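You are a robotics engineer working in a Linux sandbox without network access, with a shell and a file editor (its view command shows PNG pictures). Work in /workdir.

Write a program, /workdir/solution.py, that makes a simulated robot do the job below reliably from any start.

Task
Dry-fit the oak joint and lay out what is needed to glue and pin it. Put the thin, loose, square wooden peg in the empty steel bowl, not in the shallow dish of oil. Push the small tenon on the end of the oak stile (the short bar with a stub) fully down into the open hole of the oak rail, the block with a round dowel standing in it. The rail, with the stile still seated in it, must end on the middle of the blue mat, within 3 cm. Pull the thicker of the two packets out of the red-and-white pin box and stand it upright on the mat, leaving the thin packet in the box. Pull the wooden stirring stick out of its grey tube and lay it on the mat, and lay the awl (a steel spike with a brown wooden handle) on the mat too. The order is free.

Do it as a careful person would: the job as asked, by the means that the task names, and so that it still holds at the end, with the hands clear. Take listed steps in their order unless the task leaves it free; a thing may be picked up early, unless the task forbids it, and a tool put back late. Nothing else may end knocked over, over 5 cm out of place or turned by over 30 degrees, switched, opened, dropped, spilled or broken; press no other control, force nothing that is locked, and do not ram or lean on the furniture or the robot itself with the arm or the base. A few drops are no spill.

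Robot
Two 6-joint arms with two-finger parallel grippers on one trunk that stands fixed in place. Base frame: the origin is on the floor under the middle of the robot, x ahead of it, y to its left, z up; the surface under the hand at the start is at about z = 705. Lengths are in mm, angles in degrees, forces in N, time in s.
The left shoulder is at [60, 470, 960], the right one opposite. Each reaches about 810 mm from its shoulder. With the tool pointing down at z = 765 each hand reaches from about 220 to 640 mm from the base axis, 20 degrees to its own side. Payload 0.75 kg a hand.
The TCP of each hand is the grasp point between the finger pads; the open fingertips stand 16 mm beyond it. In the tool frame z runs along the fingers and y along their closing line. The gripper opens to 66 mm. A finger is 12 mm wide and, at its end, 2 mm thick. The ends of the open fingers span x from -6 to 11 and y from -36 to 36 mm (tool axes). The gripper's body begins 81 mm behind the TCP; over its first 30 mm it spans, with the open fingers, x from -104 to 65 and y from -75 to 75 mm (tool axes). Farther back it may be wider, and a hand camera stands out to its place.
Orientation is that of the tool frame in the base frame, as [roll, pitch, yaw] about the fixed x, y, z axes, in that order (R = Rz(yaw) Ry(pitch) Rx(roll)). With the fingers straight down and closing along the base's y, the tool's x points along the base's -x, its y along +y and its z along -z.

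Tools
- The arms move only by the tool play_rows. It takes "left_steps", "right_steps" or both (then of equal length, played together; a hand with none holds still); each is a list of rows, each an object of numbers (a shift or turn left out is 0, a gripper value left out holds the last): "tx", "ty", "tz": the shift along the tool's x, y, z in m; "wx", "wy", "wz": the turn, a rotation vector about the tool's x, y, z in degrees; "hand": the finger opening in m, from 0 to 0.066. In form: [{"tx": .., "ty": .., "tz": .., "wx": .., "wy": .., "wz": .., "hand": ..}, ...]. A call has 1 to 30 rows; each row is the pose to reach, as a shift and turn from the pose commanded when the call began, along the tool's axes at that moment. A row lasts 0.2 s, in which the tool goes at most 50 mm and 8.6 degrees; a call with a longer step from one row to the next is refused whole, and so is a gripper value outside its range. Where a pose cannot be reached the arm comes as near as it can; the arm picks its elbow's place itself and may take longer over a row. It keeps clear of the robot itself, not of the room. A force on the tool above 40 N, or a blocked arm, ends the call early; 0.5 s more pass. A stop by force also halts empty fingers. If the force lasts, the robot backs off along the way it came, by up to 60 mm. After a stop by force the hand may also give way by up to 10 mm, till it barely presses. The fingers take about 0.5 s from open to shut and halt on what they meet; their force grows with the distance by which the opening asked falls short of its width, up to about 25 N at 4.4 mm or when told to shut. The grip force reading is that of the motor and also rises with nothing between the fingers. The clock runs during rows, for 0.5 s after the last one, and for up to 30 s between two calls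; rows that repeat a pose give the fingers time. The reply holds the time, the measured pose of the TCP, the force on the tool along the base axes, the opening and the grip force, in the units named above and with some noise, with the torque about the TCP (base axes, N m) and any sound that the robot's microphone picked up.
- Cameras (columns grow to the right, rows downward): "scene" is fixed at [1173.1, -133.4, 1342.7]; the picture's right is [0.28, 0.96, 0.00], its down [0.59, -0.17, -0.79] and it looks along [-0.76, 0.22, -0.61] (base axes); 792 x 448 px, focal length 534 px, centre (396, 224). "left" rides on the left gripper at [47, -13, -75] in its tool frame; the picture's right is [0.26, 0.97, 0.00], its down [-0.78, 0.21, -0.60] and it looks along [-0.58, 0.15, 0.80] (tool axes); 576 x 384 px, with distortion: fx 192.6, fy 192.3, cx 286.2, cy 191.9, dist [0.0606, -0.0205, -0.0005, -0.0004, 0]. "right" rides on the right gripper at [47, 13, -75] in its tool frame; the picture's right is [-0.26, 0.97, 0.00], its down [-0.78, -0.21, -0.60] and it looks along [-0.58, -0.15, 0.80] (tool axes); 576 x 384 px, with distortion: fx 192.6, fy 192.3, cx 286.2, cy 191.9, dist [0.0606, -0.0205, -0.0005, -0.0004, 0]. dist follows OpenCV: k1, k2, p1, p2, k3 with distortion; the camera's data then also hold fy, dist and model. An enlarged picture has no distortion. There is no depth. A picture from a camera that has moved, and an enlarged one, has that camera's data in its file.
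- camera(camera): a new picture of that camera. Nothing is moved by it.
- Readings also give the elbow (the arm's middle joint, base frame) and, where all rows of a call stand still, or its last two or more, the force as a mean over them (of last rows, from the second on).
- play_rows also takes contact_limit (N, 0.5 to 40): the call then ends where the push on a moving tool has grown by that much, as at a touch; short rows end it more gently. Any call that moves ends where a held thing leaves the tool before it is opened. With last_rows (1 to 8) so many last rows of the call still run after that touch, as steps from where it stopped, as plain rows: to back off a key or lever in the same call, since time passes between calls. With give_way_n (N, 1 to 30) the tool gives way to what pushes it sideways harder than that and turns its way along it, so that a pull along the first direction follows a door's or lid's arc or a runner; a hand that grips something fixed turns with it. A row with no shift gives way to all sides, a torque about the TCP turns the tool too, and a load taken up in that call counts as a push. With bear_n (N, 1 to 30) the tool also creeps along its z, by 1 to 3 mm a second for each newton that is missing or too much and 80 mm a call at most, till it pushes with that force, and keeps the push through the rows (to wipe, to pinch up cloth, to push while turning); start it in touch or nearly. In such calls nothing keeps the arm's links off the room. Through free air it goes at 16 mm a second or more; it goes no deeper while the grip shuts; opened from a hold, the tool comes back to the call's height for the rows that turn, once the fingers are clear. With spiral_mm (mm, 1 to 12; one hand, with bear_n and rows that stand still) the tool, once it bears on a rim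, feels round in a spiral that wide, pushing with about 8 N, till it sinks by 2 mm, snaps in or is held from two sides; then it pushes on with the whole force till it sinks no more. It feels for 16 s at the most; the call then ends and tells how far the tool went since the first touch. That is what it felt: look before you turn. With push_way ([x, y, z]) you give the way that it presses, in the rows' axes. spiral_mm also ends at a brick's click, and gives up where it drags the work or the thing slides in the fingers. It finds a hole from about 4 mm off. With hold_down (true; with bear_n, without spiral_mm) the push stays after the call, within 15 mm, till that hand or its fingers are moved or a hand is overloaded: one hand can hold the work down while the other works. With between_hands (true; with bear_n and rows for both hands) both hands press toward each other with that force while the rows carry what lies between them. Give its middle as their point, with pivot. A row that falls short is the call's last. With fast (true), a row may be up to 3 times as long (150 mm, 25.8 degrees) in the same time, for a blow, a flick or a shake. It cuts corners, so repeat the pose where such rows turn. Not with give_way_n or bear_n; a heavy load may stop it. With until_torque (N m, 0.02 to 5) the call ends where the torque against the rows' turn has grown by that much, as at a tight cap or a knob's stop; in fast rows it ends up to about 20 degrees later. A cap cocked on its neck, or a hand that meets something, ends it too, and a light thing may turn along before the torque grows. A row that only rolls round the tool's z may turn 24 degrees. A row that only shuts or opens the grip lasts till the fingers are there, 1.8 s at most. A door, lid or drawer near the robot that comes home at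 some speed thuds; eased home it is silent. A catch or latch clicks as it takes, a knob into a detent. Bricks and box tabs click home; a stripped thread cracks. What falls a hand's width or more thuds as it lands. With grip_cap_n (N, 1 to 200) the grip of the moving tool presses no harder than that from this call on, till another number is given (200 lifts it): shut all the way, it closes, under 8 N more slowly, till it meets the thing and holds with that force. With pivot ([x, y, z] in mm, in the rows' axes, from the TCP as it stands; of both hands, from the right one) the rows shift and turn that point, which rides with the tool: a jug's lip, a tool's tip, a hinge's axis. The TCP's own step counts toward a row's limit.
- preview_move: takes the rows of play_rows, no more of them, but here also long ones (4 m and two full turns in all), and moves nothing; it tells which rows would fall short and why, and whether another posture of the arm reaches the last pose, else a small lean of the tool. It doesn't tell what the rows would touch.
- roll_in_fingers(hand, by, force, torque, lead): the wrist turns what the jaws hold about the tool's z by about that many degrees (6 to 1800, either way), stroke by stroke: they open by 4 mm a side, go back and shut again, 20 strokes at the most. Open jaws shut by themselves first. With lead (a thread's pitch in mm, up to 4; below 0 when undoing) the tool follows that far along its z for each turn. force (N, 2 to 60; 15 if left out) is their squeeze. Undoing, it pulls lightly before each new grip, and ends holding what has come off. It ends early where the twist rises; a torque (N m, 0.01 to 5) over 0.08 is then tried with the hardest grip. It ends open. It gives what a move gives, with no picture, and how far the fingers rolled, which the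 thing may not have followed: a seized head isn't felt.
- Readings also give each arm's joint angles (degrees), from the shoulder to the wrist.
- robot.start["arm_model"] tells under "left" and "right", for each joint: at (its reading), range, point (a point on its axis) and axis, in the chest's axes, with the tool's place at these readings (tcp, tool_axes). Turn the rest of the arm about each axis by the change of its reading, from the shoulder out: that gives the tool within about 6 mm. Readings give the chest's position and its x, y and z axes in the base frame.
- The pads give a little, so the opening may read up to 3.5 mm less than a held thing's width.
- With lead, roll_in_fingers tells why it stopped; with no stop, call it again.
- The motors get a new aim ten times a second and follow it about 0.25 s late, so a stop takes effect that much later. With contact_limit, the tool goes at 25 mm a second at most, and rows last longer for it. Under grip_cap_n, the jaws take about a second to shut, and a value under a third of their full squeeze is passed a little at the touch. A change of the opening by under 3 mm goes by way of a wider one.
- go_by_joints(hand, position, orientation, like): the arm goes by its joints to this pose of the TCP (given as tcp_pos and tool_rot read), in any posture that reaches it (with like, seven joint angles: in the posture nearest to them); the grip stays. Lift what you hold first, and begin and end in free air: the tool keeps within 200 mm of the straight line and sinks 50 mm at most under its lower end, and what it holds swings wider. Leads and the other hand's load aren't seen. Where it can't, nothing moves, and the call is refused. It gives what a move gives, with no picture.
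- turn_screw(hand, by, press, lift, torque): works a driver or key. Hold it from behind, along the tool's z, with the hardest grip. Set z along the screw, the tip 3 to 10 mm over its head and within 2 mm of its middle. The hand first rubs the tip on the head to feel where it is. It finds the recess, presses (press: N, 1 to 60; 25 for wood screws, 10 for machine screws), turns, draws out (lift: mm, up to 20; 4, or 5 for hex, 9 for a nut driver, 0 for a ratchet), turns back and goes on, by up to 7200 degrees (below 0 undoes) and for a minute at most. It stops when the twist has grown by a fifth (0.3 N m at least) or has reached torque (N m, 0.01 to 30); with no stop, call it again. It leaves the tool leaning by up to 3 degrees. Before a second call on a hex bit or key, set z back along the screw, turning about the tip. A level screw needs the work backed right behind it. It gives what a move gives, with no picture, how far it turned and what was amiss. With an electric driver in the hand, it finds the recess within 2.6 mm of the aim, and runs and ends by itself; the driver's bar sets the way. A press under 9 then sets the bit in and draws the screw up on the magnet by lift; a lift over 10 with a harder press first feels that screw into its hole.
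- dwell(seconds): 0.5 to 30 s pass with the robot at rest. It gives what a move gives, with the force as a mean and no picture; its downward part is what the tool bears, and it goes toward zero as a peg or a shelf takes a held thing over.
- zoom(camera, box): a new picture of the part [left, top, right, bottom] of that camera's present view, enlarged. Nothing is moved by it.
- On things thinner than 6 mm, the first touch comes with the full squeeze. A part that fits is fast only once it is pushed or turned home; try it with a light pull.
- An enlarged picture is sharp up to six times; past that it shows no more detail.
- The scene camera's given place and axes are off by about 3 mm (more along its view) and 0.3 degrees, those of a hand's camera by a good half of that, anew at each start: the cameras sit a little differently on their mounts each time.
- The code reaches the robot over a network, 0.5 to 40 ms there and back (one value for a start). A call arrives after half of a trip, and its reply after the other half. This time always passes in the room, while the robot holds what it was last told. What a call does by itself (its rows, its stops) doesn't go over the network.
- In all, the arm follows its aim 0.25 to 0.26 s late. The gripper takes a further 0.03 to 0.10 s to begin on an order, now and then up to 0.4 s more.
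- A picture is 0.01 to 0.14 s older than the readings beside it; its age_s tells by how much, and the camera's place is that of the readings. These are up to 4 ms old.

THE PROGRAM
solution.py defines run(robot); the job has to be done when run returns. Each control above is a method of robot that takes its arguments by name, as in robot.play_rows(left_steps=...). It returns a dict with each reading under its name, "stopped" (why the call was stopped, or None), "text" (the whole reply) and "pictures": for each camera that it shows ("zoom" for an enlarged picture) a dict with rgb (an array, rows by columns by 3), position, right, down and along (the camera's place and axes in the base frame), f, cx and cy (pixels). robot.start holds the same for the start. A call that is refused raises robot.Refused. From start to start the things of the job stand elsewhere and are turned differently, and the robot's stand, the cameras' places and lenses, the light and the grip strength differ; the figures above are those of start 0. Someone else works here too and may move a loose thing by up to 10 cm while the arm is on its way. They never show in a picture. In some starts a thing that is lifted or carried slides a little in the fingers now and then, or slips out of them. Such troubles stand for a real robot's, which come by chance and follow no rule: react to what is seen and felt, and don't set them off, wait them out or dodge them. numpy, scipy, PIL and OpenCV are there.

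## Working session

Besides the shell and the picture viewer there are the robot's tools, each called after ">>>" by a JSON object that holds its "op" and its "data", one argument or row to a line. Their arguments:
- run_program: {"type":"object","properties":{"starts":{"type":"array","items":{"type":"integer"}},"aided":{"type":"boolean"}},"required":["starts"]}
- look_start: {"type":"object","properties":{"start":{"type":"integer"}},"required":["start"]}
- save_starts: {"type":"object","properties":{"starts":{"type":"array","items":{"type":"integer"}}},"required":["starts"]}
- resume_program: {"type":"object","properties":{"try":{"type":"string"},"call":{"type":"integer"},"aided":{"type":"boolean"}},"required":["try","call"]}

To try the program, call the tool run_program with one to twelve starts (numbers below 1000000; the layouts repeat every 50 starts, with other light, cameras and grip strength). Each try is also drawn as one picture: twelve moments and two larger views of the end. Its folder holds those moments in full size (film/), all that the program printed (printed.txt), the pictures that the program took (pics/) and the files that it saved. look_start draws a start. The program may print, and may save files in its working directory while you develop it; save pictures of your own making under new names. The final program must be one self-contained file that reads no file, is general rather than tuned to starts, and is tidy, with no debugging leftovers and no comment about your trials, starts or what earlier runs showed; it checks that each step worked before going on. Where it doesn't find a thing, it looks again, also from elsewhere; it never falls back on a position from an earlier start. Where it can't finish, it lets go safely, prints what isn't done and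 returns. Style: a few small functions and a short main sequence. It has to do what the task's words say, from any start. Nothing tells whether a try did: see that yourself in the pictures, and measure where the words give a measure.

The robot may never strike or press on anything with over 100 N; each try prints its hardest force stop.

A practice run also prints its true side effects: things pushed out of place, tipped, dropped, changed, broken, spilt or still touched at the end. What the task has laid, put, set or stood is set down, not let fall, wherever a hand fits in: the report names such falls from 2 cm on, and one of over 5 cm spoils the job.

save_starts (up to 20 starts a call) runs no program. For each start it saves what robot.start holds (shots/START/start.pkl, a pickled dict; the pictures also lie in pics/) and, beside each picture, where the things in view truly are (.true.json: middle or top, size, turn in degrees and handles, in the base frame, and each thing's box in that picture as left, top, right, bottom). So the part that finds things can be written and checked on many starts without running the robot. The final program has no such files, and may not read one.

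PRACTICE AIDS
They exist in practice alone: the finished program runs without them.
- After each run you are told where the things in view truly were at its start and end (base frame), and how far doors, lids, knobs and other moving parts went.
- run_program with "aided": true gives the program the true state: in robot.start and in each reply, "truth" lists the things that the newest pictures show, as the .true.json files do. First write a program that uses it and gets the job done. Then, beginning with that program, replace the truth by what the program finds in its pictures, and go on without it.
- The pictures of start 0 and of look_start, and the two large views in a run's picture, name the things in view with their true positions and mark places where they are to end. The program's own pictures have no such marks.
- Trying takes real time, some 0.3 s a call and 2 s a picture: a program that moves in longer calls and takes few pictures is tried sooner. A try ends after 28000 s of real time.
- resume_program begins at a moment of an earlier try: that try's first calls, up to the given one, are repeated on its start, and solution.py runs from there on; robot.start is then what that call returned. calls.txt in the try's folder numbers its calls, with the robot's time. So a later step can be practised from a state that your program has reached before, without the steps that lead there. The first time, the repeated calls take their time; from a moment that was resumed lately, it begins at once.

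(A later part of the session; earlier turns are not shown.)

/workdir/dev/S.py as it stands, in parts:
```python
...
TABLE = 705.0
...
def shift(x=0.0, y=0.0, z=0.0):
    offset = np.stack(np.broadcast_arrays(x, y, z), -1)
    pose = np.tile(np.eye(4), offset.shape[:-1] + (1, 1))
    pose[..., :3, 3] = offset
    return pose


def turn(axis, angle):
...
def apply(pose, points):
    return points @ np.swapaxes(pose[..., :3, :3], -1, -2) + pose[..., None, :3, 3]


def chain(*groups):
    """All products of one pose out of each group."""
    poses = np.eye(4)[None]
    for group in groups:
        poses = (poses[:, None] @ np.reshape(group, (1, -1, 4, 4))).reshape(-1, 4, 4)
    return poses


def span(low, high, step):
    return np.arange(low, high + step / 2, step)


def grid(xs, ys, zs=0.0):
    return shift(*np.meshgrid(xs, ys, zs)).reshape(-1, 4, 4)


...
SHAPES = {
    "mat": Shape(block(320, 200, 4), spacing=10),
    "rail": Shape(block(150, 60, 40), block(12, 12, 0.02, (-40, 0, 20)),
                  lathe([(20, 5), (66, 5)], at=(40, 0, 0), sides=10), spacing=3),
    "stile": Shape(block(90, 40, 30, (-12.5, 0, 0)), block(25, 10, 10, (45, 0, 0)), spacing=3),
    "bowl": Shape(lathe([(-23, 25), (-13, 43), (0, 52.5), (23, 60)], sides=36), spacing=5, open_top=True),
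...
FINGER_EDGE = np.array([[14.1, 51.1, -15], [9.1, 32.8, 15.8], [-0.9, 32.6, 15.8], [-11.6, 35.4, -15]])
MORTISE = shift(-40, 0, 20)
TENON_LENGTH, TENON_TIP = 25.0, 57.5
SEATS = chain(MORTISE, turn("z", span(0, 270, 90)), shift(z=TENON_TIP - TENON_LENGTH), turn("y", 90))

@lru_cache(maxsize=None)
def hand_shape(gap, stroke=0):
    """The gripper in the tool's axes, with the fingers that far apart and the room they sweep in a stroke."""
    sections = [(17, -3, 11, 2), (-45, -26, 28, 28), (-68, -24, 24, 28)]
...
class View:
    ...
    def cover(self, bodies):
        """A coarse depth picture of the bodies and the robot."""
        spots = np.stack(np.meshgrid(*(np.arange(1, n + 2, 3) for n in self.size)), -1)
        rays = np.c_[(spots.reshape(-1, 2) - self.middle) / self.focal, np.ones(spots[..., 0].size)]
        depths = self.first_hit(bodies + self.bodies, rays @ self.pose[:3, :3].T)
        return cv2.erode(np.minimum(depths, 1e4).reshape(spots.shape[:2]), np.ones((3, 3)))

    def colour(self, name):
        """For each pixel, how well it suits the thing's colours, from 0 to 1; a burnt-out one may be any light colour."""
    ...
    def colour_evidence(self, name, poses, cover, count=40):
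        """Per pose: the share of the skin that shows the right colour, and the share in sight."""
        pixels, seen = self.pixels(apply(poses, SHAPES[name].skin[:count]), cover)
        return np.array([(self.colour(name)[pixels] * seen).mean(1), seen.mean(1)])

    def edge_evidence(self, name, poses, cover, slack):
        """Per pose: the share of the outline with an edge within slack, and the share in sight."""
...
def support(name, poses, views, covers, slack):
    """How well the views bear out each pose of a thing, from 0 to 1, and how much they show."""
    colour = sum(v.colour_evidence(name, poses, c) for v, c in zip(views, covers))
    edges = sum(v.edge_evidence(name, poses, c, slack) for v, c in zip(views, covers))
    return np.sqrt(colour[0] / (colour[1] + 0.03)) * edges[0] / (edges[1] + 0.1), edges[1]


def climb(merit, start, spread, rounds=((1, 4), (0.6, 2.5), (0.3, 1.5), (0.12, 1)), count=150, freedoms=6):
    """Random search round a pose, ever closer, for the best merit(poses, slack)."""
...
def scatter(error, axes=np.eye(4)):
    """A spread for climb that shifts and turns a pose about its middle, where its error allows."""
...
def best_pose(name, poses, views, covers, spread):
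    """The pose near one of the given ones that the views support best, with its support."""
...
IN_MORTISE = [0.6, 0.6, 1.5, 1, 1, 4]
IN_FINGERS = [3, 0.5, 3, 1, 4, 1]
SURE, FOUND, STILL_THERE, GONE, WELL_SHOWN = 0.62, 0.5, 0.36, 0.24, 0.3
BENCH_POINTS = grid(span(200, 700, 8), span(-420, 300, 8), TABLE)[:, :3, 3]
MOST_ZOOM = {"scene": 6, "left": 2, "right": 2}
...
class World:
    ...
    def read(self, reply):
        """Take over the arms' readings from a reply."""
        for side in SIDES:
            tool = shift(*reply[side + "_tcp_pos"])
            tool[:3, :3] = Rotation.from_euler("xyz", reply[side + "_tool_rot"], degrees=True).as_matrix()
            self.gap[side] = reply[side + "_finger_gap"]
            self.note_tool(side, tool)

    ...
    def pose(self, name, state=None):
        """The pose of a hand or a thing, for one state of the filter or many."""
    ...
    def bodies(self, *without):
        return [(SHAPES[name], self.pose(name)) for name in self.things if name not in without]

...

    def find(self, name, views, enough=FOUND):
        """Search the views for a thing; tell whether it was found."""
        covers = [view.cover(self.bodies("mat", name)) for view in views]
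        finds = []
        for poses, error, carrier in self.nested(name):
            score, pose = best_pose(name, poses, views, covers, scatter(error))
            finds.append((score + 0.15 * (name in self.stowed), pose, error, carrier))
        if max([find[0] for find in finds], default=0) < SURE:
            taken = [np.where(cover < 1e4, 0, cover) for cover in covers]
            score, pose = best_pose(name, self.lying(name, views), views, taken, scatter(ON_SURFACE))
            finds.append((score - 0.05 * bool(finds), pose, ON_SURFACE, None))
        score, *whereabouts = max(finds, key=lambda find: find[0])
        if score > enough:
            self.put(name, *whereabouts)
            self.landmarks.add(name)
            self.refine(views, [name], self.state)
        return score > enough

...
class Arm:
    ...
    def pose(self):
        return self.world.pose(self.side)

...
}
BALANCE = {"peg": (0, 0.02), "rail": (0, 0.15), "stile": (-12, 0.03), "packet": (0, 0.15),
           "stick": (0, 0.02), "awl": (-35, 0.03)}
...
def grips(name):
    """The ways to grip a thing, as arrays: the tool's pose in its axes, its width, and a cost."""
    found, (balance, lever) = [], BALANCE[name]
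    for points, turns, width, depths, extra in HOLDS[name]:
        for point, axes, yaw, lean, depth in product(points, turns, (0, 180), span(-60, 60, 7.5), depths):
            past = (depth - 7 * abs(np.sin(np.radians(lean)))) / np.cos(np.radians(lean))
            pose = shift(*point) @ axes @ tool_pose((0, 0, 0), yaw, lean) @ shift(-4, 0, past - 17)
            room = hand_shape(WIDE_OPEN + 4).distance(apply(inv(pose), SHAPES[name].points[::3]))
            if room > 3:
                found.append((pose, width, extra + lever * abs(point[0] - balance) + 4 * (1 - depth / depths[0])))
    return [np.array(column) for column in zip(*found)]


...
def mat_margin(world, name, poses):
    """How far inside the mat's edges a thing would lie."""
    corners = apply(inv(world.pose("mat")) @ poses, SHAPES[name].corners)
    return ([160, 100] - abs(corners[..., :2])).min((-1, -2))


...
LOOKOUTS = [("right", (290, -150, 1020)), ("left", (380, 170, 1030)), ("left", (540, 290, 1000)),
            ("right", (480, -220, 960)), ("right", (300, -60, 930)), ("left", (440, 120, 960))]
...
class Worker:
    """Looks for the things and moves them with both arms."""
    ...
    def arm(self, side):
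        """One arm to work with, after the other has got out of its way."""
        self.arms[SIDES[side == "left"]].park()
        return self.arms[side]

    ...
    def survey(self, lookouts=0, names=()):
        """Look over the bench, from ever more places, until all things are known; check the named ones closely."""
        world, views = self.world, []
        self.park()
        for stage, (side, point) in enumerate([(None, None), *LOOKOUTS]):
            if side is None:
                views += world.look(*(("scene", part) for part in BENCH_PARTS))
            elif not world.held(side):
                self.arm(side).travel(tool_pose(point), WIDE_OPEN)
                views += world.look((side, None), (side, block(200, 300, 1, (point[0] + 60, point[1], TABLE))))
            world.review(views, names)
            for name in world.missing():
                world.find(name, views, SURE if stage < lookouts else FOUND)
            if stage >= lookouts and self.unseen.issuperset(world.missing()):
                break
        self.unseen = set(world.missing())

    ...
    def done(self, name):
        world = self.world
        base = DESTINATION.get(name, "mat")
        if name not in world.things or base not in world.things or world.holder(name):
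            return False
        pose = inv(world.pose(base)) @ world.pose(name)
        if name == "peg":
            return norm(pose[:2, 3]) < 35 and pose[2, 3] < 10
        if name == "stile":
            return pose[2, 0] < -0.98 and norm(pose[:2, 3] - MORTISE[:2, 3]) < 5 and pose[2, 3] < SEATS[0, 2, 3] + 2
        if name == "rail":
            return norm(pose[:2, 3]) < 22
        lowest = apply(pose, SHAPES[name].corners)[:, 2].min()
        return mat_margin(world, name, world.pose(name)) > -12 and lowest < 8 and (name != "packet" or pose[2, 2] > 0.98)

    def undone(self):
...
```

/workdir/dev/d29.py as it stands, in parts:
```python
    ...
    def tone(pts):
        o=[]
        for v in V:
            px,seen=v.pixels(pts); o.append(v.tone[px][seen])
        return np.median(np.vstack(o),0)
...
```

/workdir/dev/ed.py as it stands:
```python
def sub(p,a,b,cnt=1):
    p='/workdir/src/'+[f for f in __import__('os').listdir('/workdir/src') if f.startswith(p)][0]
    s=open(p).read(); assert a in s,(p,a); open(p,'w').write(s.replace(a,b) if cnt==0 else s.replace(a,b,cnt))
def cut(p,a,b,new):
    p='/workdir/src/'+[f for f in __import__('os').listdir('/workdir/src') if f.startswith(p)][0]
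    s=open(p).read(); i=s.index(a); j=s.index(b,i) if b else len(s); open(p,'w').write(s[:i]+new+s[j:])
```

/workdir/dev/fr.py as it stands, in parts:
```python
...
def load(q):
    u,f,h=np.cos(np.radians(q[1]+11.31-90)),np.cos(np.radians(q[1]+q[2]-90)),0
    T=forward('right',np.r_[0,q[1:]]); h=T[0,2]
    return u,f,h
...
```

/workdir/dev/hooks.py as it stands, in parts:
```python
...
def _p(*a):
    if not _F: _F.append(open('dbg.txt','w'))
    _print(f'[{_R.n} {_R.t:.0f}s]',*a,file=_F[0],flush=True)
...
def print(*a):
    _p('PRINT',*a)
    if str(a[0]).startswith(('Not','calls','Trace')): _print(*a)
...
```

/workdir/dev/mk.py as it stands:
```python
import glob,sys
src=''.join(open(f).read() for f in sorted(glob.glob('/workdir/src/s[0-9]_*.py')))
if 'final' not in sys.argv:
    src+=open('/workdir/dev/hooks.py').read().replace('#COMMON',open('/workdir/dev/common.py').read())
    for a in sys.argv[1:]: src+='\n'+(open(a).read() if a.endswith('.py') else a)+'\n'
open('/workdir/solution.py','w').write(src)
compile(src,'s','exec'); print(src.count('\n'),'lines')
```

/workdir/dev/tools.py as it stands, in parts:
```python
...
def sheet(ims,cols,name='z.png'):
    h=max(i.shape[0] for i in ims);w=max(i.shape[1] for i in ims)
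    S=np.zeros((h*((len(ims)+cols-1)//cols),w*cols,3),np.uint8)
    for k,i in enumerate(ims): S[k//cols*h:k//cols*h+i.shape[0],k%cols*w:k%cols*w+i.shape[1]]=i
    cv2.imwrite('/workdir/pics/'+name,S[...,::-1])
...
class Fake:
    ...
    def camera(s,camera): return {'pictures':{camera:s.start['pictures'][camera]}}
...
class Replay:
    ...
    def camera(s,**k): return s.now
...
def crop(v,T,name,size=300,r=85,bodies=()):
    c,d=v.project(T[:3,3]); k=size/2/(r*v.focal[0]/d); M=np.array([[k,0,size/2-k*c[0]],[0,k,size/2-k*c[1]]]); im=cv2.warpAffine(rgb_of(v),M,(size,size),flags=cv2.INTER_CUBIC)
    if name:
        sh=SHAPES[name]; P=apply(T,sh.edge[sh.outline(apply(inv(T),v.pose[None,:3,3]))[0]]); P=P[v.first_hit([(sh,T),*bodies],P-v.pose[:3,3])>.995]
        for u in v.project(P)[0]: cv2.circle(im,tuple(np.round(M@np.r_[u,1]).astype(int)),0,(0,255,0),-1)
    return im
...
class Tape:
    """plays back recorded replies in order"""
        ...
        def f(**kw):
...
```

```bash
cd /workdir/dev; export OMP_NUM_THREADS=1 OPENBLAS_NUM_THREADS=1; cp -r ../src src_bak4; cat > e_tmp.py <<'E'
from ed import *
sub('s3','''IN_FINGERS = [3, 0.5, 3, 1, 4, 1]
''','''IN_FINGERS = [3, 0.5, 3, 1, 4, 1]
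TUMBLED = [4, 4, 4, 6, 6, 6]
''')
sub('s3','''    def find(self, name, views, enough=FOUND):
        """Search the views for a thing; tell whether it was found."""
''','''    def tumbled(self, name, views, covers):
        """The poses, at any slant, in which a thing may have fallen on or into another one."""
        spots = grid(span(200, 720, 8), span(-420, 420, 8), TABLE + span(12, 124, 8))
        right, seen = sum(np.array([view.colour(name)[pixels] * seen, seen]) for view, cover in zip(views, covers)
                          for pixels, seen in [view.pixels(spots[:, :3, 3], cover)])
        rolls = {"awl": [0], "stile": [-45, 0, 45, 90], "stick": [-45, 0, 45, 90]}.get(name, [-30, 0, 30])
        slants = chain(turn("z", span(0, 345, 15)), turn("y", span(-90, 90, 15)), turn("x", rolls))
        return chain(spots[np.argsort(-right / (seen + 1))[:150]], slants, shift(-BALANCE[name]))

    def find(self, name, views, enough=FOUND, any_slant=False):
        """Search the views for a thing; tell whether it was found."""
''')
sub('s3','''        score, *whereabouts = max(finds''','''        if any_slant and name in BALANCE:
            finds.append((*best_pose(name, self.tumbled(name, views, covers), views, covers, scatter(TUMBLED)), TUMBLED, None))
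        score, *whereabouts = max(finds''')
sub('s1','''MORTISE = shift(-40, 0, 20)
''','''BALANCE = {"peg": 0, "rail": 0, "stile": -12, "packet": 0, "stick": 0, "awl": -35}
MORTISE = shift(-40, 0, 20)
''')
cut('s5','BALANCE = {','\n\n@lru_cache','HEAVY = ("rail", "packet")\n')
sub('s5','''    found, (balance, lever) = [], BALANCE[name]
''','''    found, lever = [], 0.15 if name in HEAVY else 0.03
''')
sub('s5','abs(point[0] - balance) + 4 * (1 - depth / depths[0])','abs(point[0] - BALANCE[name]) + 7 * (1 - depth / depths[0])')
sub('s6','''                world.find(name, views, SURE if stage < lookouts else FOUND)
''','''                world.find(name, views, SURE if stage < lookouts else FOUND, any_slant=stage == len(LOOKOUTS))
''')
sub('s6','''        return mat_margin(world, name, world.pose(name)) > -12 and lowest < 8 and (name != "packet" or pose[2, 2] > 0.98)
''','''        level = pose[2, 2] > 0.98 if name == "packet" else abs(pose[2, 0]) < 0.15
        return mat_margin(world, name, world.pose(name)) > -12 and lowest < 8 and level
''')
E
python3 e_tmp.py
cat > resume.py <<'E'
_run0=run
def run(robot):
    if len(robot.start.get('pictures') or {})<3:
        robot.play_rows(left_steps=[{'hand':.066}]*3,right_steps=[{'hand':.066}]*3)
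        robot.go_by_joints(hand='left',position=[331,150,1010],orientation=[180,0,180])
        robot.go_by_joints(hand='right',position=[317,-157,1055],orientation=[180,0,180])
        r=dict(robot.dwell(seconds=2)); P={}; T=[]
        for c in('scene','left','right'):
            x=robot.camera(camera=c); P.update(x['pictures']); T+=x.get('truth') or []
        r['pictures']=P; r['truth']=T; robot.start=r
    _run0(robot)
E
python3 mk.py resume.py; python3 t_plan.py 3 7 13 22 | cut -c1-230
```

```text
1661 lines
3: rail x 437.0
   peg | r lean 38>4 [ 1.  0. 18.] -> [373. 139.] y60 lean 38>60
   rail | r lean 15>90 [3. 0. 9.] -> [ 580. -160.] y60 lean 15>60
   stile | r lean 23>0 [-11.   0.   9.] -> [ 560. -195.] y150 lean 68>-30
   packet | l lean 45>0 [-27.   0.  51.] -> [520. -60.] y-75 lean 45>-75
   stick | l lean 43>0 [-39.  -0. -18.] -> [380. -90.] y-90 lean 38>-90 | r lean 8>90 [ 73.  -0. -16.] -> [ 610. -220.] y-120 lean 8>60
   awl | l lean 13>-51 [-43.  -1.   6.] -> [350. -60.] y-60 lean 13>-93 | r lean 13>-27 [-50.  -1.   4.] -> [ 650. -240.] y75 lean 13>42 9s
7: rail x 351.0
   peg | r lean 30>4 [ 4.  0. 18.] -> [364. 124.] y60 lean 30>60
   rail | r lean 15>90 [3. 0. 9.] -> [ 580. -160.] y60 lean 15>60
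   stile | r lean 23>0 [-11.   0.   9.] -> [ 560. -195.] y150 lean 68>-30
   packet | l lean 45>0 [-27.   0.  51.] -> [520. -60.] y-75 lean 45>-75
   stick | l lean 43>0 [-39.  -0. -18.] -> [ 380. -150.] y-60 lean 38>-60 | r lean 8>120 [ 73.  -0. -16.] -> [ 610. -220.] y-120 lean 8>60
   awl | l lean 20>-46 [-37.   1.   6.] -> [320. -60.] y90 lean 20>-69 | r lean 13>123 [-43.  -1.   6.] -> [ 650. -240.] y75 lean 13>42 6s
13: rail x 372.0
   peg | r lean 23>4 [-3.  0. 18.] -> [346. 104.] y75 lean 23>75
   rail | r lean 15>90 [3. 0. 9.] -> [ 580. -160.] y60 lean 15>60
   stile | r lean 23>0 [-11.   0.   9.] -> [ 560. -195.] y150 lean 68>-30
   packet | l lean 45>0 [-27.   0.  51.] -> [520. -60.] y-75 lean 45>-75
   stick | l lean 43>0 [-39.  -0. -18.] -> [ 380. -150.] y-60 lean 38>-60 | r lean 8>120 [ 73.  -0. -16.] -> [ 610. -220.] y-120 lean 8>60
   awl | l lean 25>-67 [-37.  -5.  11.] -> [350. -30.] y30 lean 14>-117 | r lean 13>-3 [-43.   1.   6.] -> [ 650. -240.] y75 lean 13>42 8s
22: rail x 495.0
   peg | r lean 30>4 [-6.  0. 18.] -> [377. 132.] y60 lean 30>60
   rail | r lean 38>90 [ 2.  0. 10.] -> [ 630. -110.] y15 lean 38>15
   stile | r lean 30>0 [-13.   0.   9.] -> [ 591. -120.] y-165 lean 60>15
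   packet | l lean 45>0 [-27.   0.  51.] -> [590. -10.] y-45 lean 45>-45
   stick | l lean 43>0 [-39.  -0. -18.] -> [380. -90.] y-90 lean 38>-90 | r lean 8>90 [ 53.  -0. -16.] -> [ 630. -200.] y-150 lean 8>30
   awl | l lean 20>-21 [-44.  -1.   7.] -> [350. -60.] y-90 lean 20>-69 | r lean 34>90 [-35.   0.   7.] -> [ 650. -240.] y-165 lean 34>15 6s
```

>>> {"op": "resume_program", "data": {
  "try": "021_start78",
  "call": 248,
  "aided": true
}}

```text
start 78: the program ran to its end; ended at 2421 s after 499 calls; force stops 0; side effects: awl was dropped, not set down; marking awl was let fall 11 cm into its place; picture: runs/022_start78/film.png
truly, at the start (base frame, mm): square oak peg middle [421.0, -164.0, 750.0], turned -86.0 degrees; steel parts dish middle [323.0, 78.0, 728.0], turned -103.0 degrees; tenoned oak stile middle [322.0, -230.0, 720.0], turned -90.0 degrees; rail mortise top [432.0, -175.0, 717.0], turned -90.0 degrees; dowelled oak rail middle [432.0, -135.0, 725.0], turned -90.0 degrees; top side of the mat top [580.0, -160.0, 709.0], turned -90.0 degrees; thick pin packet middle [578.0, 114.0, 752.0], turned -90.0 degrees; stirring stick middle [435.0, 240.0, 808.0], turned -90.0 degrees; marking awl middle [611.0, 291.0, 725.0], turned -19.0 degrees; stick holder middle [420.0, 240.0, 760.0], turned -90.0 degrees; tight dowel middle [432.0, -95.0, 761.0], slid to 0.0 (shut 0.0, open 20.0); thin pin packet middle [610.0, 75.0, 763.0], turned -90.0 degrees; panel pin box middle [590.0, 100.0, 742.0], turned -90.0 degrees; non-slip mat middle [580.0, -160.0, 707.0], turned -90.0 degrees
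truly, at the end (base frame, mm): square oak peg middle [322.0, 80.0, 717.0], turned -33.0 degrees; steel parts dish middle [324.0, 79.0, 728.0], turned -103.0 degrees; tenoned oak stile middle [542.0, -157.0, 781.0], turned -180.0 degrees; rail mortise top [541.0, -157.0, 721.0], turned -180.0 degrees; dowelled oak rail middle [581.0, -157.0, 729.0], turned -180.0 degrees; top side of the mat top [580.0, -160.0, 709.0], turned -90.0 degrees; thick pin packet middle [542.0, -60.0, 752.0], turned -135.0 degrees; stirring stick middle [581.0, -279.0, 712.0], turned -75.0 degrees; marking awl middle [581.0, 122.0, 757.0], turned 129.0 degrees; stick holder middle [420.0, 240.0, 760.0], turned -90.0 degrees
truly, parts that move: tight dowel slides from 0 (shut) to 20 (open) mm: 0 at the start, 0 to 0 on the way, 0 at the end; abrasives drawer slides from 0 (shut) to 380 (open) mm: 0 at the start, 0 to 0 on the way, 0 at the end; marking drawer slides from 0 (shut) to 380 (open) mm: 0 at the start, 0 to 0 on the way, 0 at the end; sander switch turns from -12 (shut) to 12 (open) degrees: -12 at the start, -12 to -12 on the way, -12 at the end; moisture meter key slides from 0 (shut) to 2 (open) mm: -0 at the start, -0 to -0 on the way, -0 at the end
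Not done: awl
calls 492 sim 2420.6 cpu 1339
```

```bash
cd /workdir/dev; grep -E "best awl|GRIP|PLACE|PRINT" ../runs/022_start78/dbg.txt | sed 's/  */ /g' | cut -c1-130 | head -36
```

```text
[10 496s] best awl 0.39 [812.8 2.1 720.1] -69 2.2s [ 231.8 -119.9 -32.9]
[13 530s] best awl 0.35 [812.5 3.3 720.1] -69 3.2s [ 231.5 -118.7 -32.9]
[18 558s] best awl 0.36 [610.4 64.1 720.1] -173 4.2s [ 29.4 -57.9 -32.9]
[21 577s] best awl 0.34 [269.4 44.9 720.1] 178 5.1s [-311.6 -77.1 -32.9]
[26 613s] best awl 0.34 [269.3 44.5 720.1] 178 6.7s [-311.7 -77.5 -32.9]
[29 629s] best awl 0.41 [269.9 47.8 720.1] -180 7.8s [-311.1 -74.2 -32.9]
[34 652s] best awl 0.41 [269.7 47.8 720.1] 180 9.0s [-311.3 -74.2 -32.9]
[34 652s] best awl 0.26 [670.1 125.3 733.3] 9 8.1s [ 89.1 3.3 -19.7]
[40 682s] best awl 0.32 [797.9 78.6 720.1] 90 2.3s [216.9 -43.4 -32.9]
[43 694s] best awl 0.34 [269.5 44.7 720.1] 179 3.3s [-311.5 -77.3 -32.9]
[48 708s] best awl 0.34 [269.5 44.7 720.1] 179 4.3s [-311.5 -77.3 -32.9]
[51 719s] best awl 0.35 [269.7 44.9 720.1] 179 5.3s [-311.3 -77.1 -32.9]
[56 738s] best awl 0.35 [269.7 44.9 720.1] 179 6.3s [-311.3 -77.1 -32.9]
[59 751s] best awl 0.42 [269.5 44.8 720.1] -177 8.3s [-311.5 -77.2 -32.9]
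[64 771s] best awl 0.42 [269.5 44.8 720.1] -177 8.4s [-311.5 -77.2 -32.9]
[64 771s] best awl 0.23 [626.5 100.9 702.3] -104 8.2s [ 45.5 -21.1 -50.7]
[64 771s] PRINT the awl isn't to be seen
[70 797s] best awl 0.30 [809.2 5.4 720.1] -73 2.1s [ 228.2 -116.6 -32.9]
[73 808s] best awl 0.35 [799. 80.2 720.1] 88 3.5s [218. -41.8 -32.9]
[78 823s] best awl 0.32 [268.1 45.9 720.1] 177 4.9s [-312.9 -76.1 -32.9]
[81 834s] best awl 0.32 [268.1 45.9 720.1] 177 5.9s [-312.9 -76.1 -32.9]
[86 855s] best awl 0.32 [268.1 45.9 720.1] 177 7.0s [-312.9 -76.1 -32.9]
[89 869s] best awl 0.40 [268.8 48.8 720.1] 178 7.7s [-312.2 -73.2 -32.9]
[94 888s] best awl 0.40 [268.8 48.8 720.1] 178 9.0s [-312.2 -73.2 -32.9]
[94 888s] best awl 0.26 [434. 221.9 753. ] 32 8.6s [-147. 99.9 -0. ]
[94 888s] PRINT the awl isn't to be seen
[100 915s] best awl 0.32 [795.7 78.5 720.1] 92 2.3s [214.7 -43.5 -32.9]
[103 927s] best awl 0.33 [268. 46.2 720.1] 176 3.5s [-313. -75.8 -32.9]
[108 943s] best awl 0.33 [268. 46.2 720.1] 176 4.6s [-313. -75.8 -32.9]
[114 957s] best awl 0.28 [798.6 74.2 720.1] 93 2.2s [217.6 -47.8 -32.9]
[117 969s] best awl 0.34 [268.5 45. 720.1] 178 3.4s [-312.5 -77. -32.9]
[122 984s] best awl 0.34 [268.5 45. 720.1] 178 4.3s [-312.5 -77. -32.9]
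[125 994s] best awl 0.34 [268.5 45. 720.1] 178 5.6s [-312.5 -77. -32.9]
[130 1014s] best awl 0.34 [268.5 45. 720.1] 178 6.6s [-312.5 -77. -32.9]
[133 1027s] best awl 0.41 [268.6 42.9 720.1] -177 7.4s [-312.4 -79.1 -32.9]
[138 1046s] best awl 0.41 [268.6 42.9 720.1] -177 8.3s [-312.4 -79.1 -32.9]
```

```bash
cd /workdir/dev; export OMP_NUM_THREADS=1 OPENBLAS_NUM_THREADS=1; cat > d31.py <<'E'
from tools import *
import S
T=Tape('022_start78'); W=Worker(T); V=[]; old=W.world.look; w=W.world
def look(*a): v=old(*a); V.extend(v); return v
w.look=look; f=w.find
w.find=lambda n,*a,**k: False if n=='awl' else f(n,*a,**k)
W.survey(2,SHAPES)
w.robot=None; pickle.dump((w,V),open('/tmp/d31.pkl','wb'))
E
time python3 d31.py; cat > d32.py <<'E'
from tools import *
w,V=pickle.load(open('/tmp/d31.pkl','rb'))
C=[v.cover(w.bodies('mat','awl')) for v in V]
off=(w.pose('box')[:3,3]-[590,100,742]); print(off)
P=chain(shift(*(np.array([581,122,757])+off)),turn('z',span(0,350,10)),turn('y',span(-60,-30,5)))
s,sh=support('awl',P,V,C,2.5); k=s.argmax(); print(s[k],sh[k],P[k][:3,0],P[k][:3,3])
m=lambda p,sl: (lambda a,b:a*np.minimum(b/.4,1))(*support('awl',p,V,C,sl))
sc,p=climb(m,P[k],scatter(TUMBLED)); print(sc,p[:3,0],p[:3,3])
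ims=[]
for v,c in zip(V,C):
    a=v.colour_evidence('awl',p[None],c)[:,0]; e=v.edge_evidence('awl',p[None],c,1.5)[:,0]
    if a[1]>.05:
        px,seen=v.pixels(apply(p,SHAPES['awl'].skin[:200]),c)
        print(v.camera,int(v.focal[0]),a.round(2).tolist(),e.round(2).tolist(),np.median(v.tone[px][seen],0).round(2).tolist()); ims.append(crop(v,p,'awl',bodies=w.bodies('awl')))
sheet(ims,5)
E
python3 d32.py
```

```text
Traceback (most recent call last):
  File "/workdir/dev/d31.py", line 8, in <module>
    w.robot=None; pickle.dump((w,V),open('/tmp/d31.pkl','wb'))
                  ~~~~~~~~~~~^^^^^^^^^^^^^^^^^^^^^^^^^^^^^^^^^
_pickle.PicklingError: Can't pickle <function <lambda> at 0x7fd682d937e0>: attribute lookup <lambda> on __main__ failed

real	1m56.448s
user	1m54.370s
sys	0m1.860s
Traceback (most recent call last):
  File "/workdir/dev/d32.py", line 2, in <module>
    w,V=pickle.load(open('/tmp/d31.pkl','rb'))
        ~~~~~~~~~~~^^^^^^^^^^^^^^^^^^^^^^^^^^^
EOFError: Ran out of input
```

View /workdir/pics/z.png

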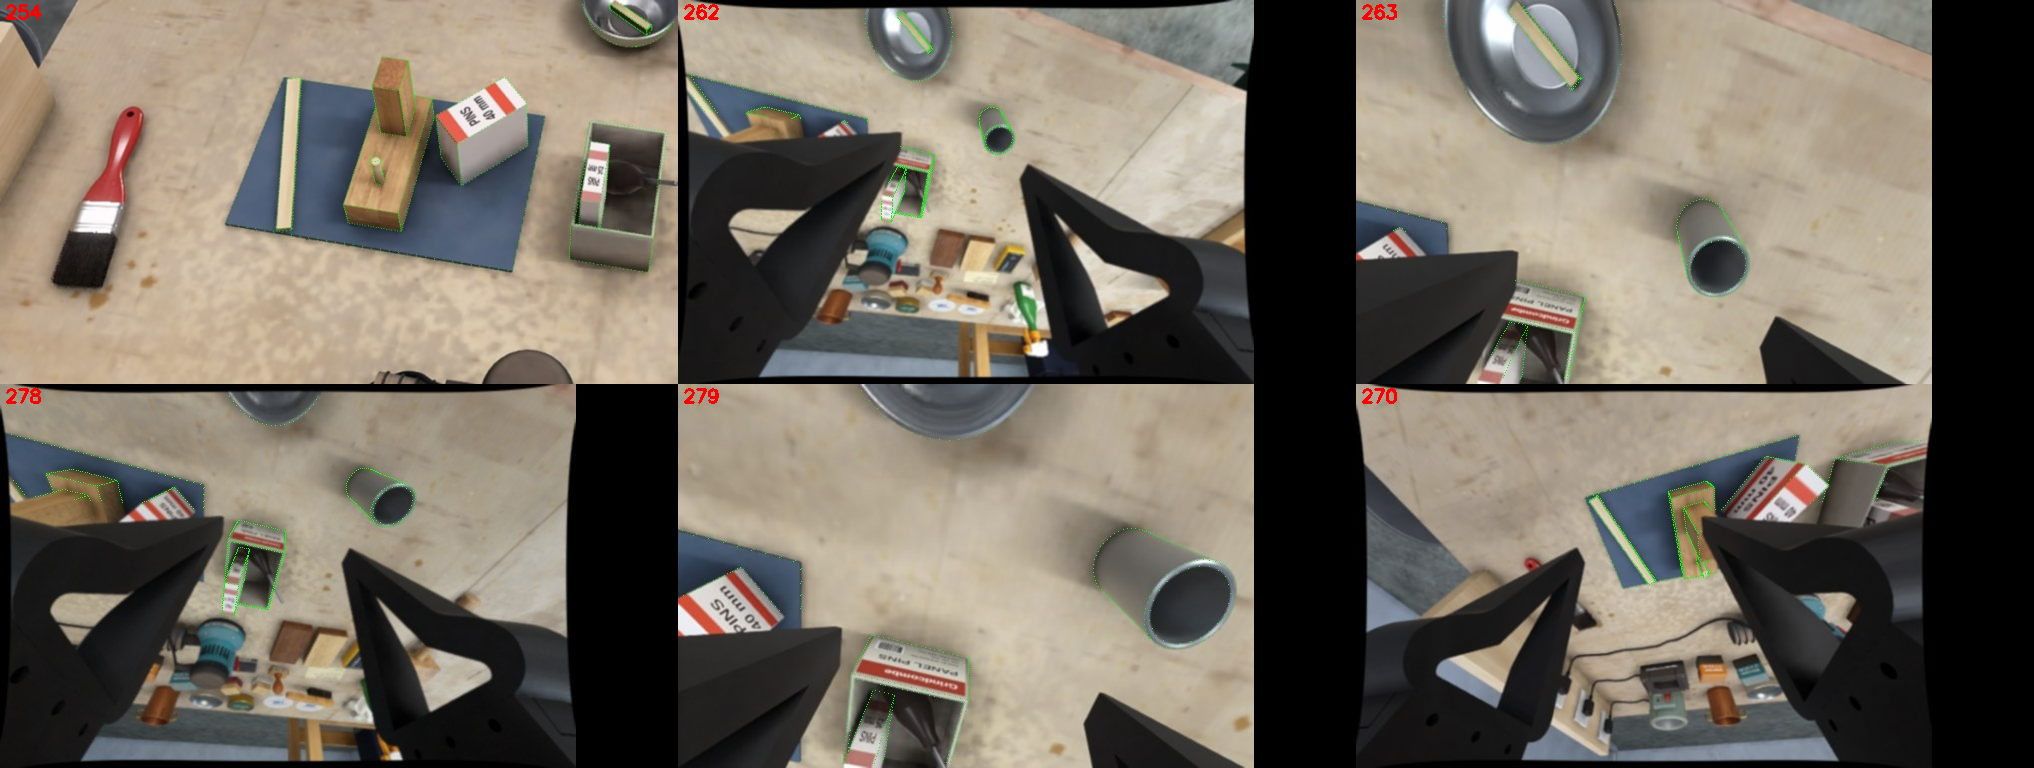

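```bash
cd /workdir/dev; export OMP_NUM_THREADS=1 OPENBLAS_NUM_THREADS=1; sed -i 's/w.robot=None; pickle/w.robot=None; del w.find, w.look; pickle/' d31.py; python3 d31.py && python3 d32.py
```

```text
[8.8 1.  0.1]
0.18421823348046482 7.084102149612061 [0.5 0.6 0.6] [589.8 123.  757.1]
0.2435140471337336 [0.4 0.6 0.7] [586.8 121.4 760.3]
scene 1547 [0.4, 0.85] [0.34, 0.9] [-1.2899999618530273, -0.0, 0.10000000149011612]
scene 1325 [0.41, 0.85] [0.33, 0.89] [-1.309999942779541, -0.009999999776482582, 0.10000000149011612]
scene 1490 [0.38, 0.85] [0.34, 0.9] [-1.340000033378601, -0.009999999776482582, 0.10000000149011612]
left 192 [0.19, 0.48] [0.32, 0.78] [-1.1799999475479126, -0.03999999910593033, 0.10000000149011612]
left 395 [0.15, 0.52] [0.27, 0.67] [-1.340000033378601, -0.009999999776482582, 0.10000000149011612]
left 192 [0.27, 0.92] [0.33, 0.8] [-1.5399999618530273, 0.0, 0.07999999821186066]
left 395 [0.18, 0.92] [0.42, 0.84] [-1.6200000047683716, 0.019999999552965164, 0.07999999821186066]
right 192 [0.15, 0.3] [0.05, 0.25] [-1.2599999904632568, -0.019999999552965164, 0.11999999731779099]
left 192 [0.22, 0.57] [0.38, 0.8] [-1.2300000190734863, -0.03999999910593033, 0.10000000149011612]
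left 395 [0.15, 0.55] [0.32, 0.66] [-1.409999966621399, -0.0, 0.10000000149011612]
```

View /workdir/pics/z.png

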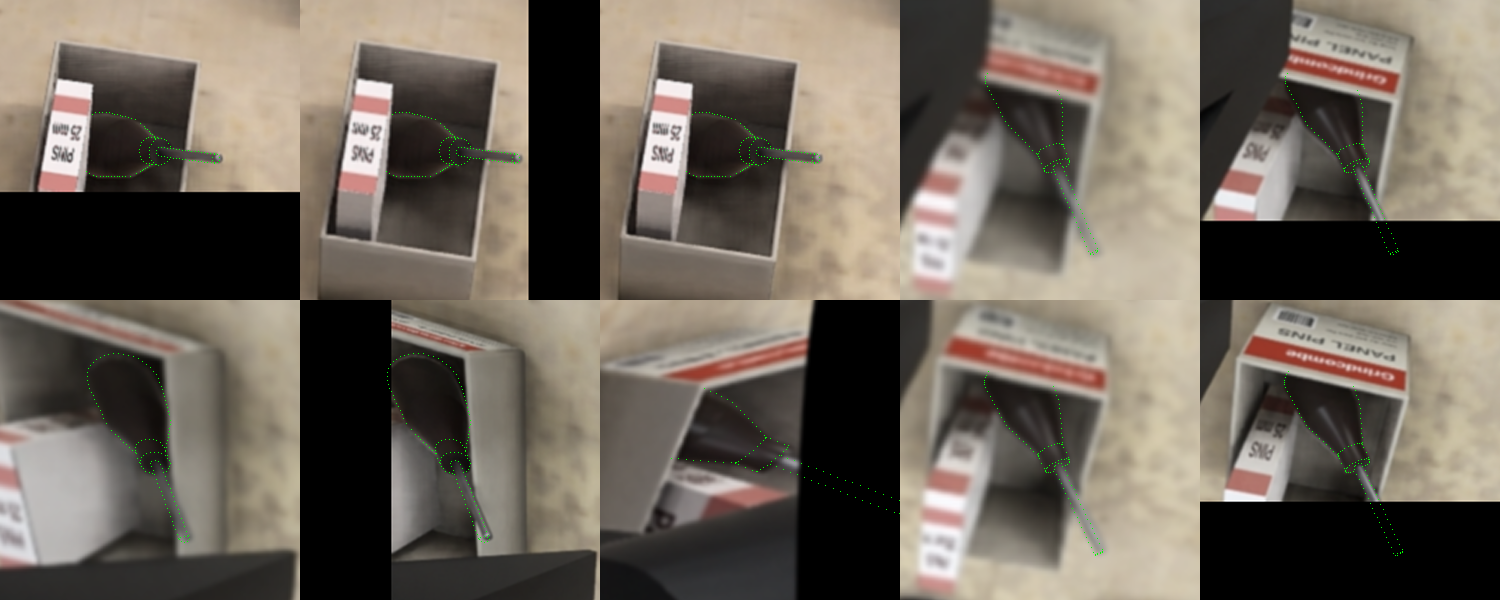

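```bash
cd /workdir/dev; cat > slip.py <<'E'
_slipped={}
_ch=Worker.check_hold
def _check_hold(s,arm,name):
    import inspect
    if inspect.stack()[1].function=='pick_up':
        _slipped[name]=_slipped.get(name,0)+1
        if _slipped[name]==1:
            _p('INDUCED',name); arm.aim=arm.aim
            s.world.robot.play_rows(**{arm.side+'_steps':[{'hand':min(arm.width+4,66)/1000}]*4})
            s.world.read(s.world.robot.play_rows(**{arm.side+'_steps':[{'hand':0}]*3}))
    _ch(s,arm,name)
Worker.check_hold=_check_hold
E
python3 mk.py slip.py
```

```text
1662 lines
```

>>> {"op": "run_program", "data": {
  "starts": [50,52,55,58],
  "aided": true
}}

```text
start 50: the program ran to its end; ended at 866 s after 455 calls; force stops 0; side effects: none; picture: runs/023_start50/film.png
truly, at the start (base frame, mm): square oak peg middle [278.0, -131.0, 750.0], turned -86.0 degrees; steel parts dish middle [355.0, 65.0, 728.0], turned 18.0 degrees; tenoned oak stile middle [322.0, -230.0, 720.0], turned -90.0 degrees; rail mortise top [289.0, -142.0, 717.0], turned -90.0 degrees; dowelled oak rail middle [289.0, -102.0, 725.0], turned -90.0 degrees; top side of the mat top [580.0, -160.0, 709.0], turned -90.0 degrees; thick pin packet middle [578.0, 114.0, 752.0], turned -90.0 degrees; stirring stick middle [435.0, 240.0, 808.0], turned -90.0 degrees; marking awl middle [711.0, 263.0, 725.0], turned -164.0 degrees; tight dowel middle [289.0, -62.0, 761.0], slid to 0.0 (shut 0.0, open 20.0); stick holder middle [420.0, 240.0, 760.0], turned -90.0 degrees; thin pin packet middle [610.0, 75.0, 763.0], turned -90.0 degrees; non-slip mat middle [580.0, -160.0, 707.0], turned -90.0 degrees; panel pin box middle [590.0, 100.0, 742.0], turned -90.0 degrees
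truly, at the end (base frame, mm): square oak peg middle [355.0, 64.0, 717.0], turned 150.0 degrees; steel parts dish middle [355.0, 64.0, 728.0], turned 17.0 degrees; tenoned oak stile middle [543.0, -167.0, 781.0], turned 104.0 degrees; rail mortise top [543.0, -169.0, 721.0], turned -166.0 degrees; dowelled oak rail middle [581.0, -159.0, 729.0], turned -166.0 degrees; top side of the mat top [580.0, -160.0, 709.0], turned -90.0 degrees; thick pin packet middle [540.0, -60.0, 752.0], turned -150.0 degrees; stirring stick middle [581.0, -249.0, 712.0], turned 120.0 degrees; marking awl middle [606.0, -291.0, 725.0], turned 127.0 degrees; stick holder middle [421.0, 240.0, 760.0], turned -90.0 degrees
truly, parts that move: tight dowel slides from 0 (shut) to 20 (open) mm: 0 at the start, 0 to 0 on the way, 0 at the end; abrasives drawer slides from 0 (shut) to 380 (open) mm: 0 at the start, 0 to 0 on the way, 0 at the end; tapes drawer slides from 0 (shut) to 380 (open) mm: 0 at the start, 0 to 0 on the way, 0 at the end; sander switch turns from -12 (shut) to 12 (open) degrees: -12 at the start, -12 to -12 on the way, -12 at the end; moisture meter key slides from 0 (shut) to 2 (open) mm: -0 at the start, -0 to -0 on the way, -0 at the end
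calls 455 sim 865.5 cpu 415

start 52: the program ran to its end; ended at 846 s after 466 calls; force stops 0; side effects: none; picture: runs/023_start52/film.png
truly, at the start (base frame, mm): square oak peg middle [315.0, -55.0, 750.0], turned -86.0 degrees; steel parts dish middle [458.0, 92.0, 728.0], turned 105.0 degrees; tenoned oak stile middle [373.0, -230.0, 720.0], turned -90.0 degrees; rail mortise top [326.0, -66.0, 717.0], turned -90.0 degrees; dowelled oak rail middle [326.0, -26.0, 725.0], turned -90.0 degrees; top side of the mat top [630.0, -160.0, 709.0], turned -90.0 degrees; thick pin packet middle [628.0, 114.0, 752.0], turned -90.0 degrees; stirring stick middle [485.0, 240.0, 808.0], turned -90.0 degrees; marking awl middle [704.0, 358.0, 725.0], turned 70.0 degrees; stick holder middle [470.0, 240.0, 760.0], turned -90.0 degrees; tight dowel middle [326.0, 14.0, 761.0], slid to 0.0 (shut 0.0, open 20.0); panel pin box middle [640.0, 100.0, 742.0], turned -90.0 degrees; thin pin packet middle [660.0, 75.0, 763.0], turned -90.0 degrees; non-slip mat middle [630.0, -160.0, 707.0], turned -90.0 degrees
truly, at the end (base frame, mm): square oak peg middle [459.0, 90.0, 717.0], turned -136.0 degrees; steel parts dish middle [459.0, 91.0, 728.0], turned 104.0 degrees; tenoned oak stile middle [594.0, -168.0, 781.0], turned 105.0 degrees; rail mortise top [593.0, -169.0, 721.0], turned -165.0 degrees; dowelled oak rail middle [631.0, -159.0, 729.0], turned -165.0 degrees; top side of the mat top [630.0, -160.0, 709.0], turned -90.0 degrees; thick pin packet middle [592.0, -51.0, 752.0], turned -120.0 degrees; stirring stick middle [634.0, -250.0, 712.0], turned 120.0 degrees; marking awl middle [654.0, -289.0, 729.0], turned 106.0 degrees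; stick holder middle [471.0, 239.0, 760.0], turned -90.0 degrees
truly, parts that move: tight dowel slides from 0 (shut) to 20 (open) mm: 0 at the start, 0 to 0 on the way, 0 at the end; abrasives drawer slides from 0 (shut) to 380 (open) mm: 0 at the start, 0 to 0 on the way, 0 at the end; marking drawer slides from 0 (shut) to 380 (open) mm: 0 at the start, 0 to 0 on the way, 0 at the end; tapes drawer slides from 0 (shut) to 380 (open) mm: 0 at the start, 0 to 0 on the way, 0 at the end; sander switch turns from -12 (shut) to 12 (open) degrees: -12 at the start, -12 to -12 on the way, -12 at the end; moisture meter key slides from 0 (shut) to 2 (open) mm: -0 at the start, -0 to -0 on the way, -0 at the end
calls 466 sim 845.8 cpu 398

start 55: the program ran to its end; ended at 934 s after 491 calls; force stops 0; side effects: none; picture: runs/023_start55/film.png
truly, at the start (base frame, mm): square oak peg middle [374.0, -171.0, 750.0], turned -86.0 degrees; steel parts dish middle [428.0, 82.0, 728.0], turned 86.0 degrees; tenoned oak stile middle [322.0, -280.0, 720.0], turned -90.0 degrees; rail mortise top [385.0, -182.0, 717.0], turned -90.0 degrees; dowelled oak rail middle [385.0, -142.0, 725.0], turned -90.0 degrees; top side of the mat top [580.0, -210.0, 709.0], turned -90.0 degrees; thick pin packet middle [578.0, 64.0, 752.0], turned -90.0 degrees; stirring stick middle [435.0, 190.0, 808.0], turned -90.0 degrees; marking awl middle [610.0, 229.0, 725.0], turned 130.0 degrees; stick holder middle [420.0, 190.0, 760.0], turned -90.0 degrees; tight dowel middle [385.0, -102.0, 761.0], slid to 0.0 (shut 0.0, open 20.0); thin pin packet middle [610.0, 25.0, 763.0], turned -90.0 degrees; panel pin box middle [590.0, 50.0, 742.0], turned -90.0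 degrees; non-slip mat middle [580.0, -210.0, 707.0], turned -90.0 degrees
truly, at the end (base frame, mm): square oak peg middle [428.0, 81.0, 717.0], turned 149.0 degrees; steel parts dish middle [428.0, 82.0, 728.0], turned 86.0 degrees; tenoned oak stile middle [556.0, -238.0, 781.0], turned 135.0 degrees; rail mortise top [554.0, -239.0, 721.0], turned -135.0 degrees; dowelled oak rail middle [582.0, -210.0, 729.0], turned -135.0 degrees; top side of the mat top [580.0, -210.0, 709.0], turned -90.0 degrees; thick pin packet middle [533.0, -110.0, 752.0], turned -150.0 degrees; stirring stick middle [585.0, -300.0, 712.0], turned 120.0 degrees; marking awl middle [601.0, -339.0, 729.0], turned 105.0 degrees; stick holder middle [420.0, 190.0, 760.0], turned -90.0 degrees
truly, parts that move: tight dowel slides from 0 (shut) to 20 (open) mm: 0 at the start, 0 to 0 on the way, 0 at the end; abrasives drawer slides from 0 (shut) to 380 (open) mm: 0 at the start, 0 to 0 on the way, 0 at the end; sander switch turns from -12 (shut) to 12 (open) degrees: -12 at the start, -12 to -12 on the way, -12 at the end; tapes drawer slides from 0 (shut) to 380 (open) mm: 0 at the start, 0 to 0 on the way, 0 at the end; moisture meter key slides from 0 (shut) to 2 (open) mm: -0 at the start, -0 to -0 on the way, -0 at the end; marking drawer slides from 0 (shut) to 380 (open) mm: 0 at the start, 0 to 0 on the way, 0 at the end
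calls 491 sim 934.0 cpu 464

start 58: the program ran to its end; ended at 2191 s after 1200 calls; force stops 0; side effects: none; picture: runs/023_start58/film.png
truly, at the start (base frame, mm): square oak peg middle [313.0, -164.0, 750.0], turned -86.0 degrees; steel parts dish middle [260.0, 72.0, 728.0], turned -94.0 degrees; tenoned oak stile middle [272.0, -280.0, 720.0], turned -90.0 degrees; rail mortise top [324.0, -175.0, 717.0], turned -90.0 degrees; dowelled oak rail middle [324.0, -135.0, 725.0], turned -90.0 degrees; top side of the mat top [530.0, -210.0, 709.0], turned -90.0 degrees; thick pin packet middle [528.0, 64.0, 752.0], turned -90.0 degrees; stirring stick middle [385.0, 190.0, 808.0], turned -90.0 degrees; marking awl middle [612.0, 282.0, 725.0], turned -168.0 degrees; stick holder middle [370.0, 190.0, 760.0], turned -90.0 degrees; tight dowel middle [324.0, -95.0, 761.0], slid to 0.0 (shut 0.0, open 20.0); thin pin packet middle [560.0, 25.0, 763.0], turned -90.0 degrees; panel pin box middle [540.0, 50.0, 742.0], turned -90.0 degrees; non-slip mat middle [530.0, -210.0, 707.0], turned -90.0 degrees
truly, at the end (base frame, mm): square oak peg middle [259.0, 70.0, 717.0], turned -134.0 degrees; steel parts dish middle [260.0, 72.0, 728.0], turned -94.0 degrees; tenoned oak stile middle [494.0, -221.0, 781.0], turned -165.0 degrees; rail mortise top [493.0, -220.0, 721.0], turned -165.0 degrees; dowelled oak rail middle [531.0, -210.0, 729.0], turned -165.0 degrees; top side of the mat top [530.0, -210.0, 709.0], turned -90.0 degrees; thick pin packet middle [492.0, -110.0, 752.0], turned -150.0 degrees; stirring stick middle [533.0, -319.0, 712.0], turned 105.0 degrees; marking awl middle [321.0, -85.0, 724.0], turned -28.0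 degrees; stick holder middle [371.0, 189.0, 760.0], turned -90.0 degrees
truly, parts that move: tight dowel slides from 0 (shut) to 20 (open) mm: 0 at the start, 0 to 0 on the way, 0 at the end; abrasives drawer slides from 0 (shut) to 380 (open) mm: 0 at the start, 0 to 0 on the way, 0 at the end; sander switch turns from -12 (shut) to 12 (open) degrees: -12 at the start, -12 to -12 on the way, -12 at the end; moisture meter key slides from 0 (shut) to 2 (open) mm: -0 at the start, -0 to -0 on the way, -0 at the end
Not done: awl
calls 1200 sim 2190.6 cpu 1283
```

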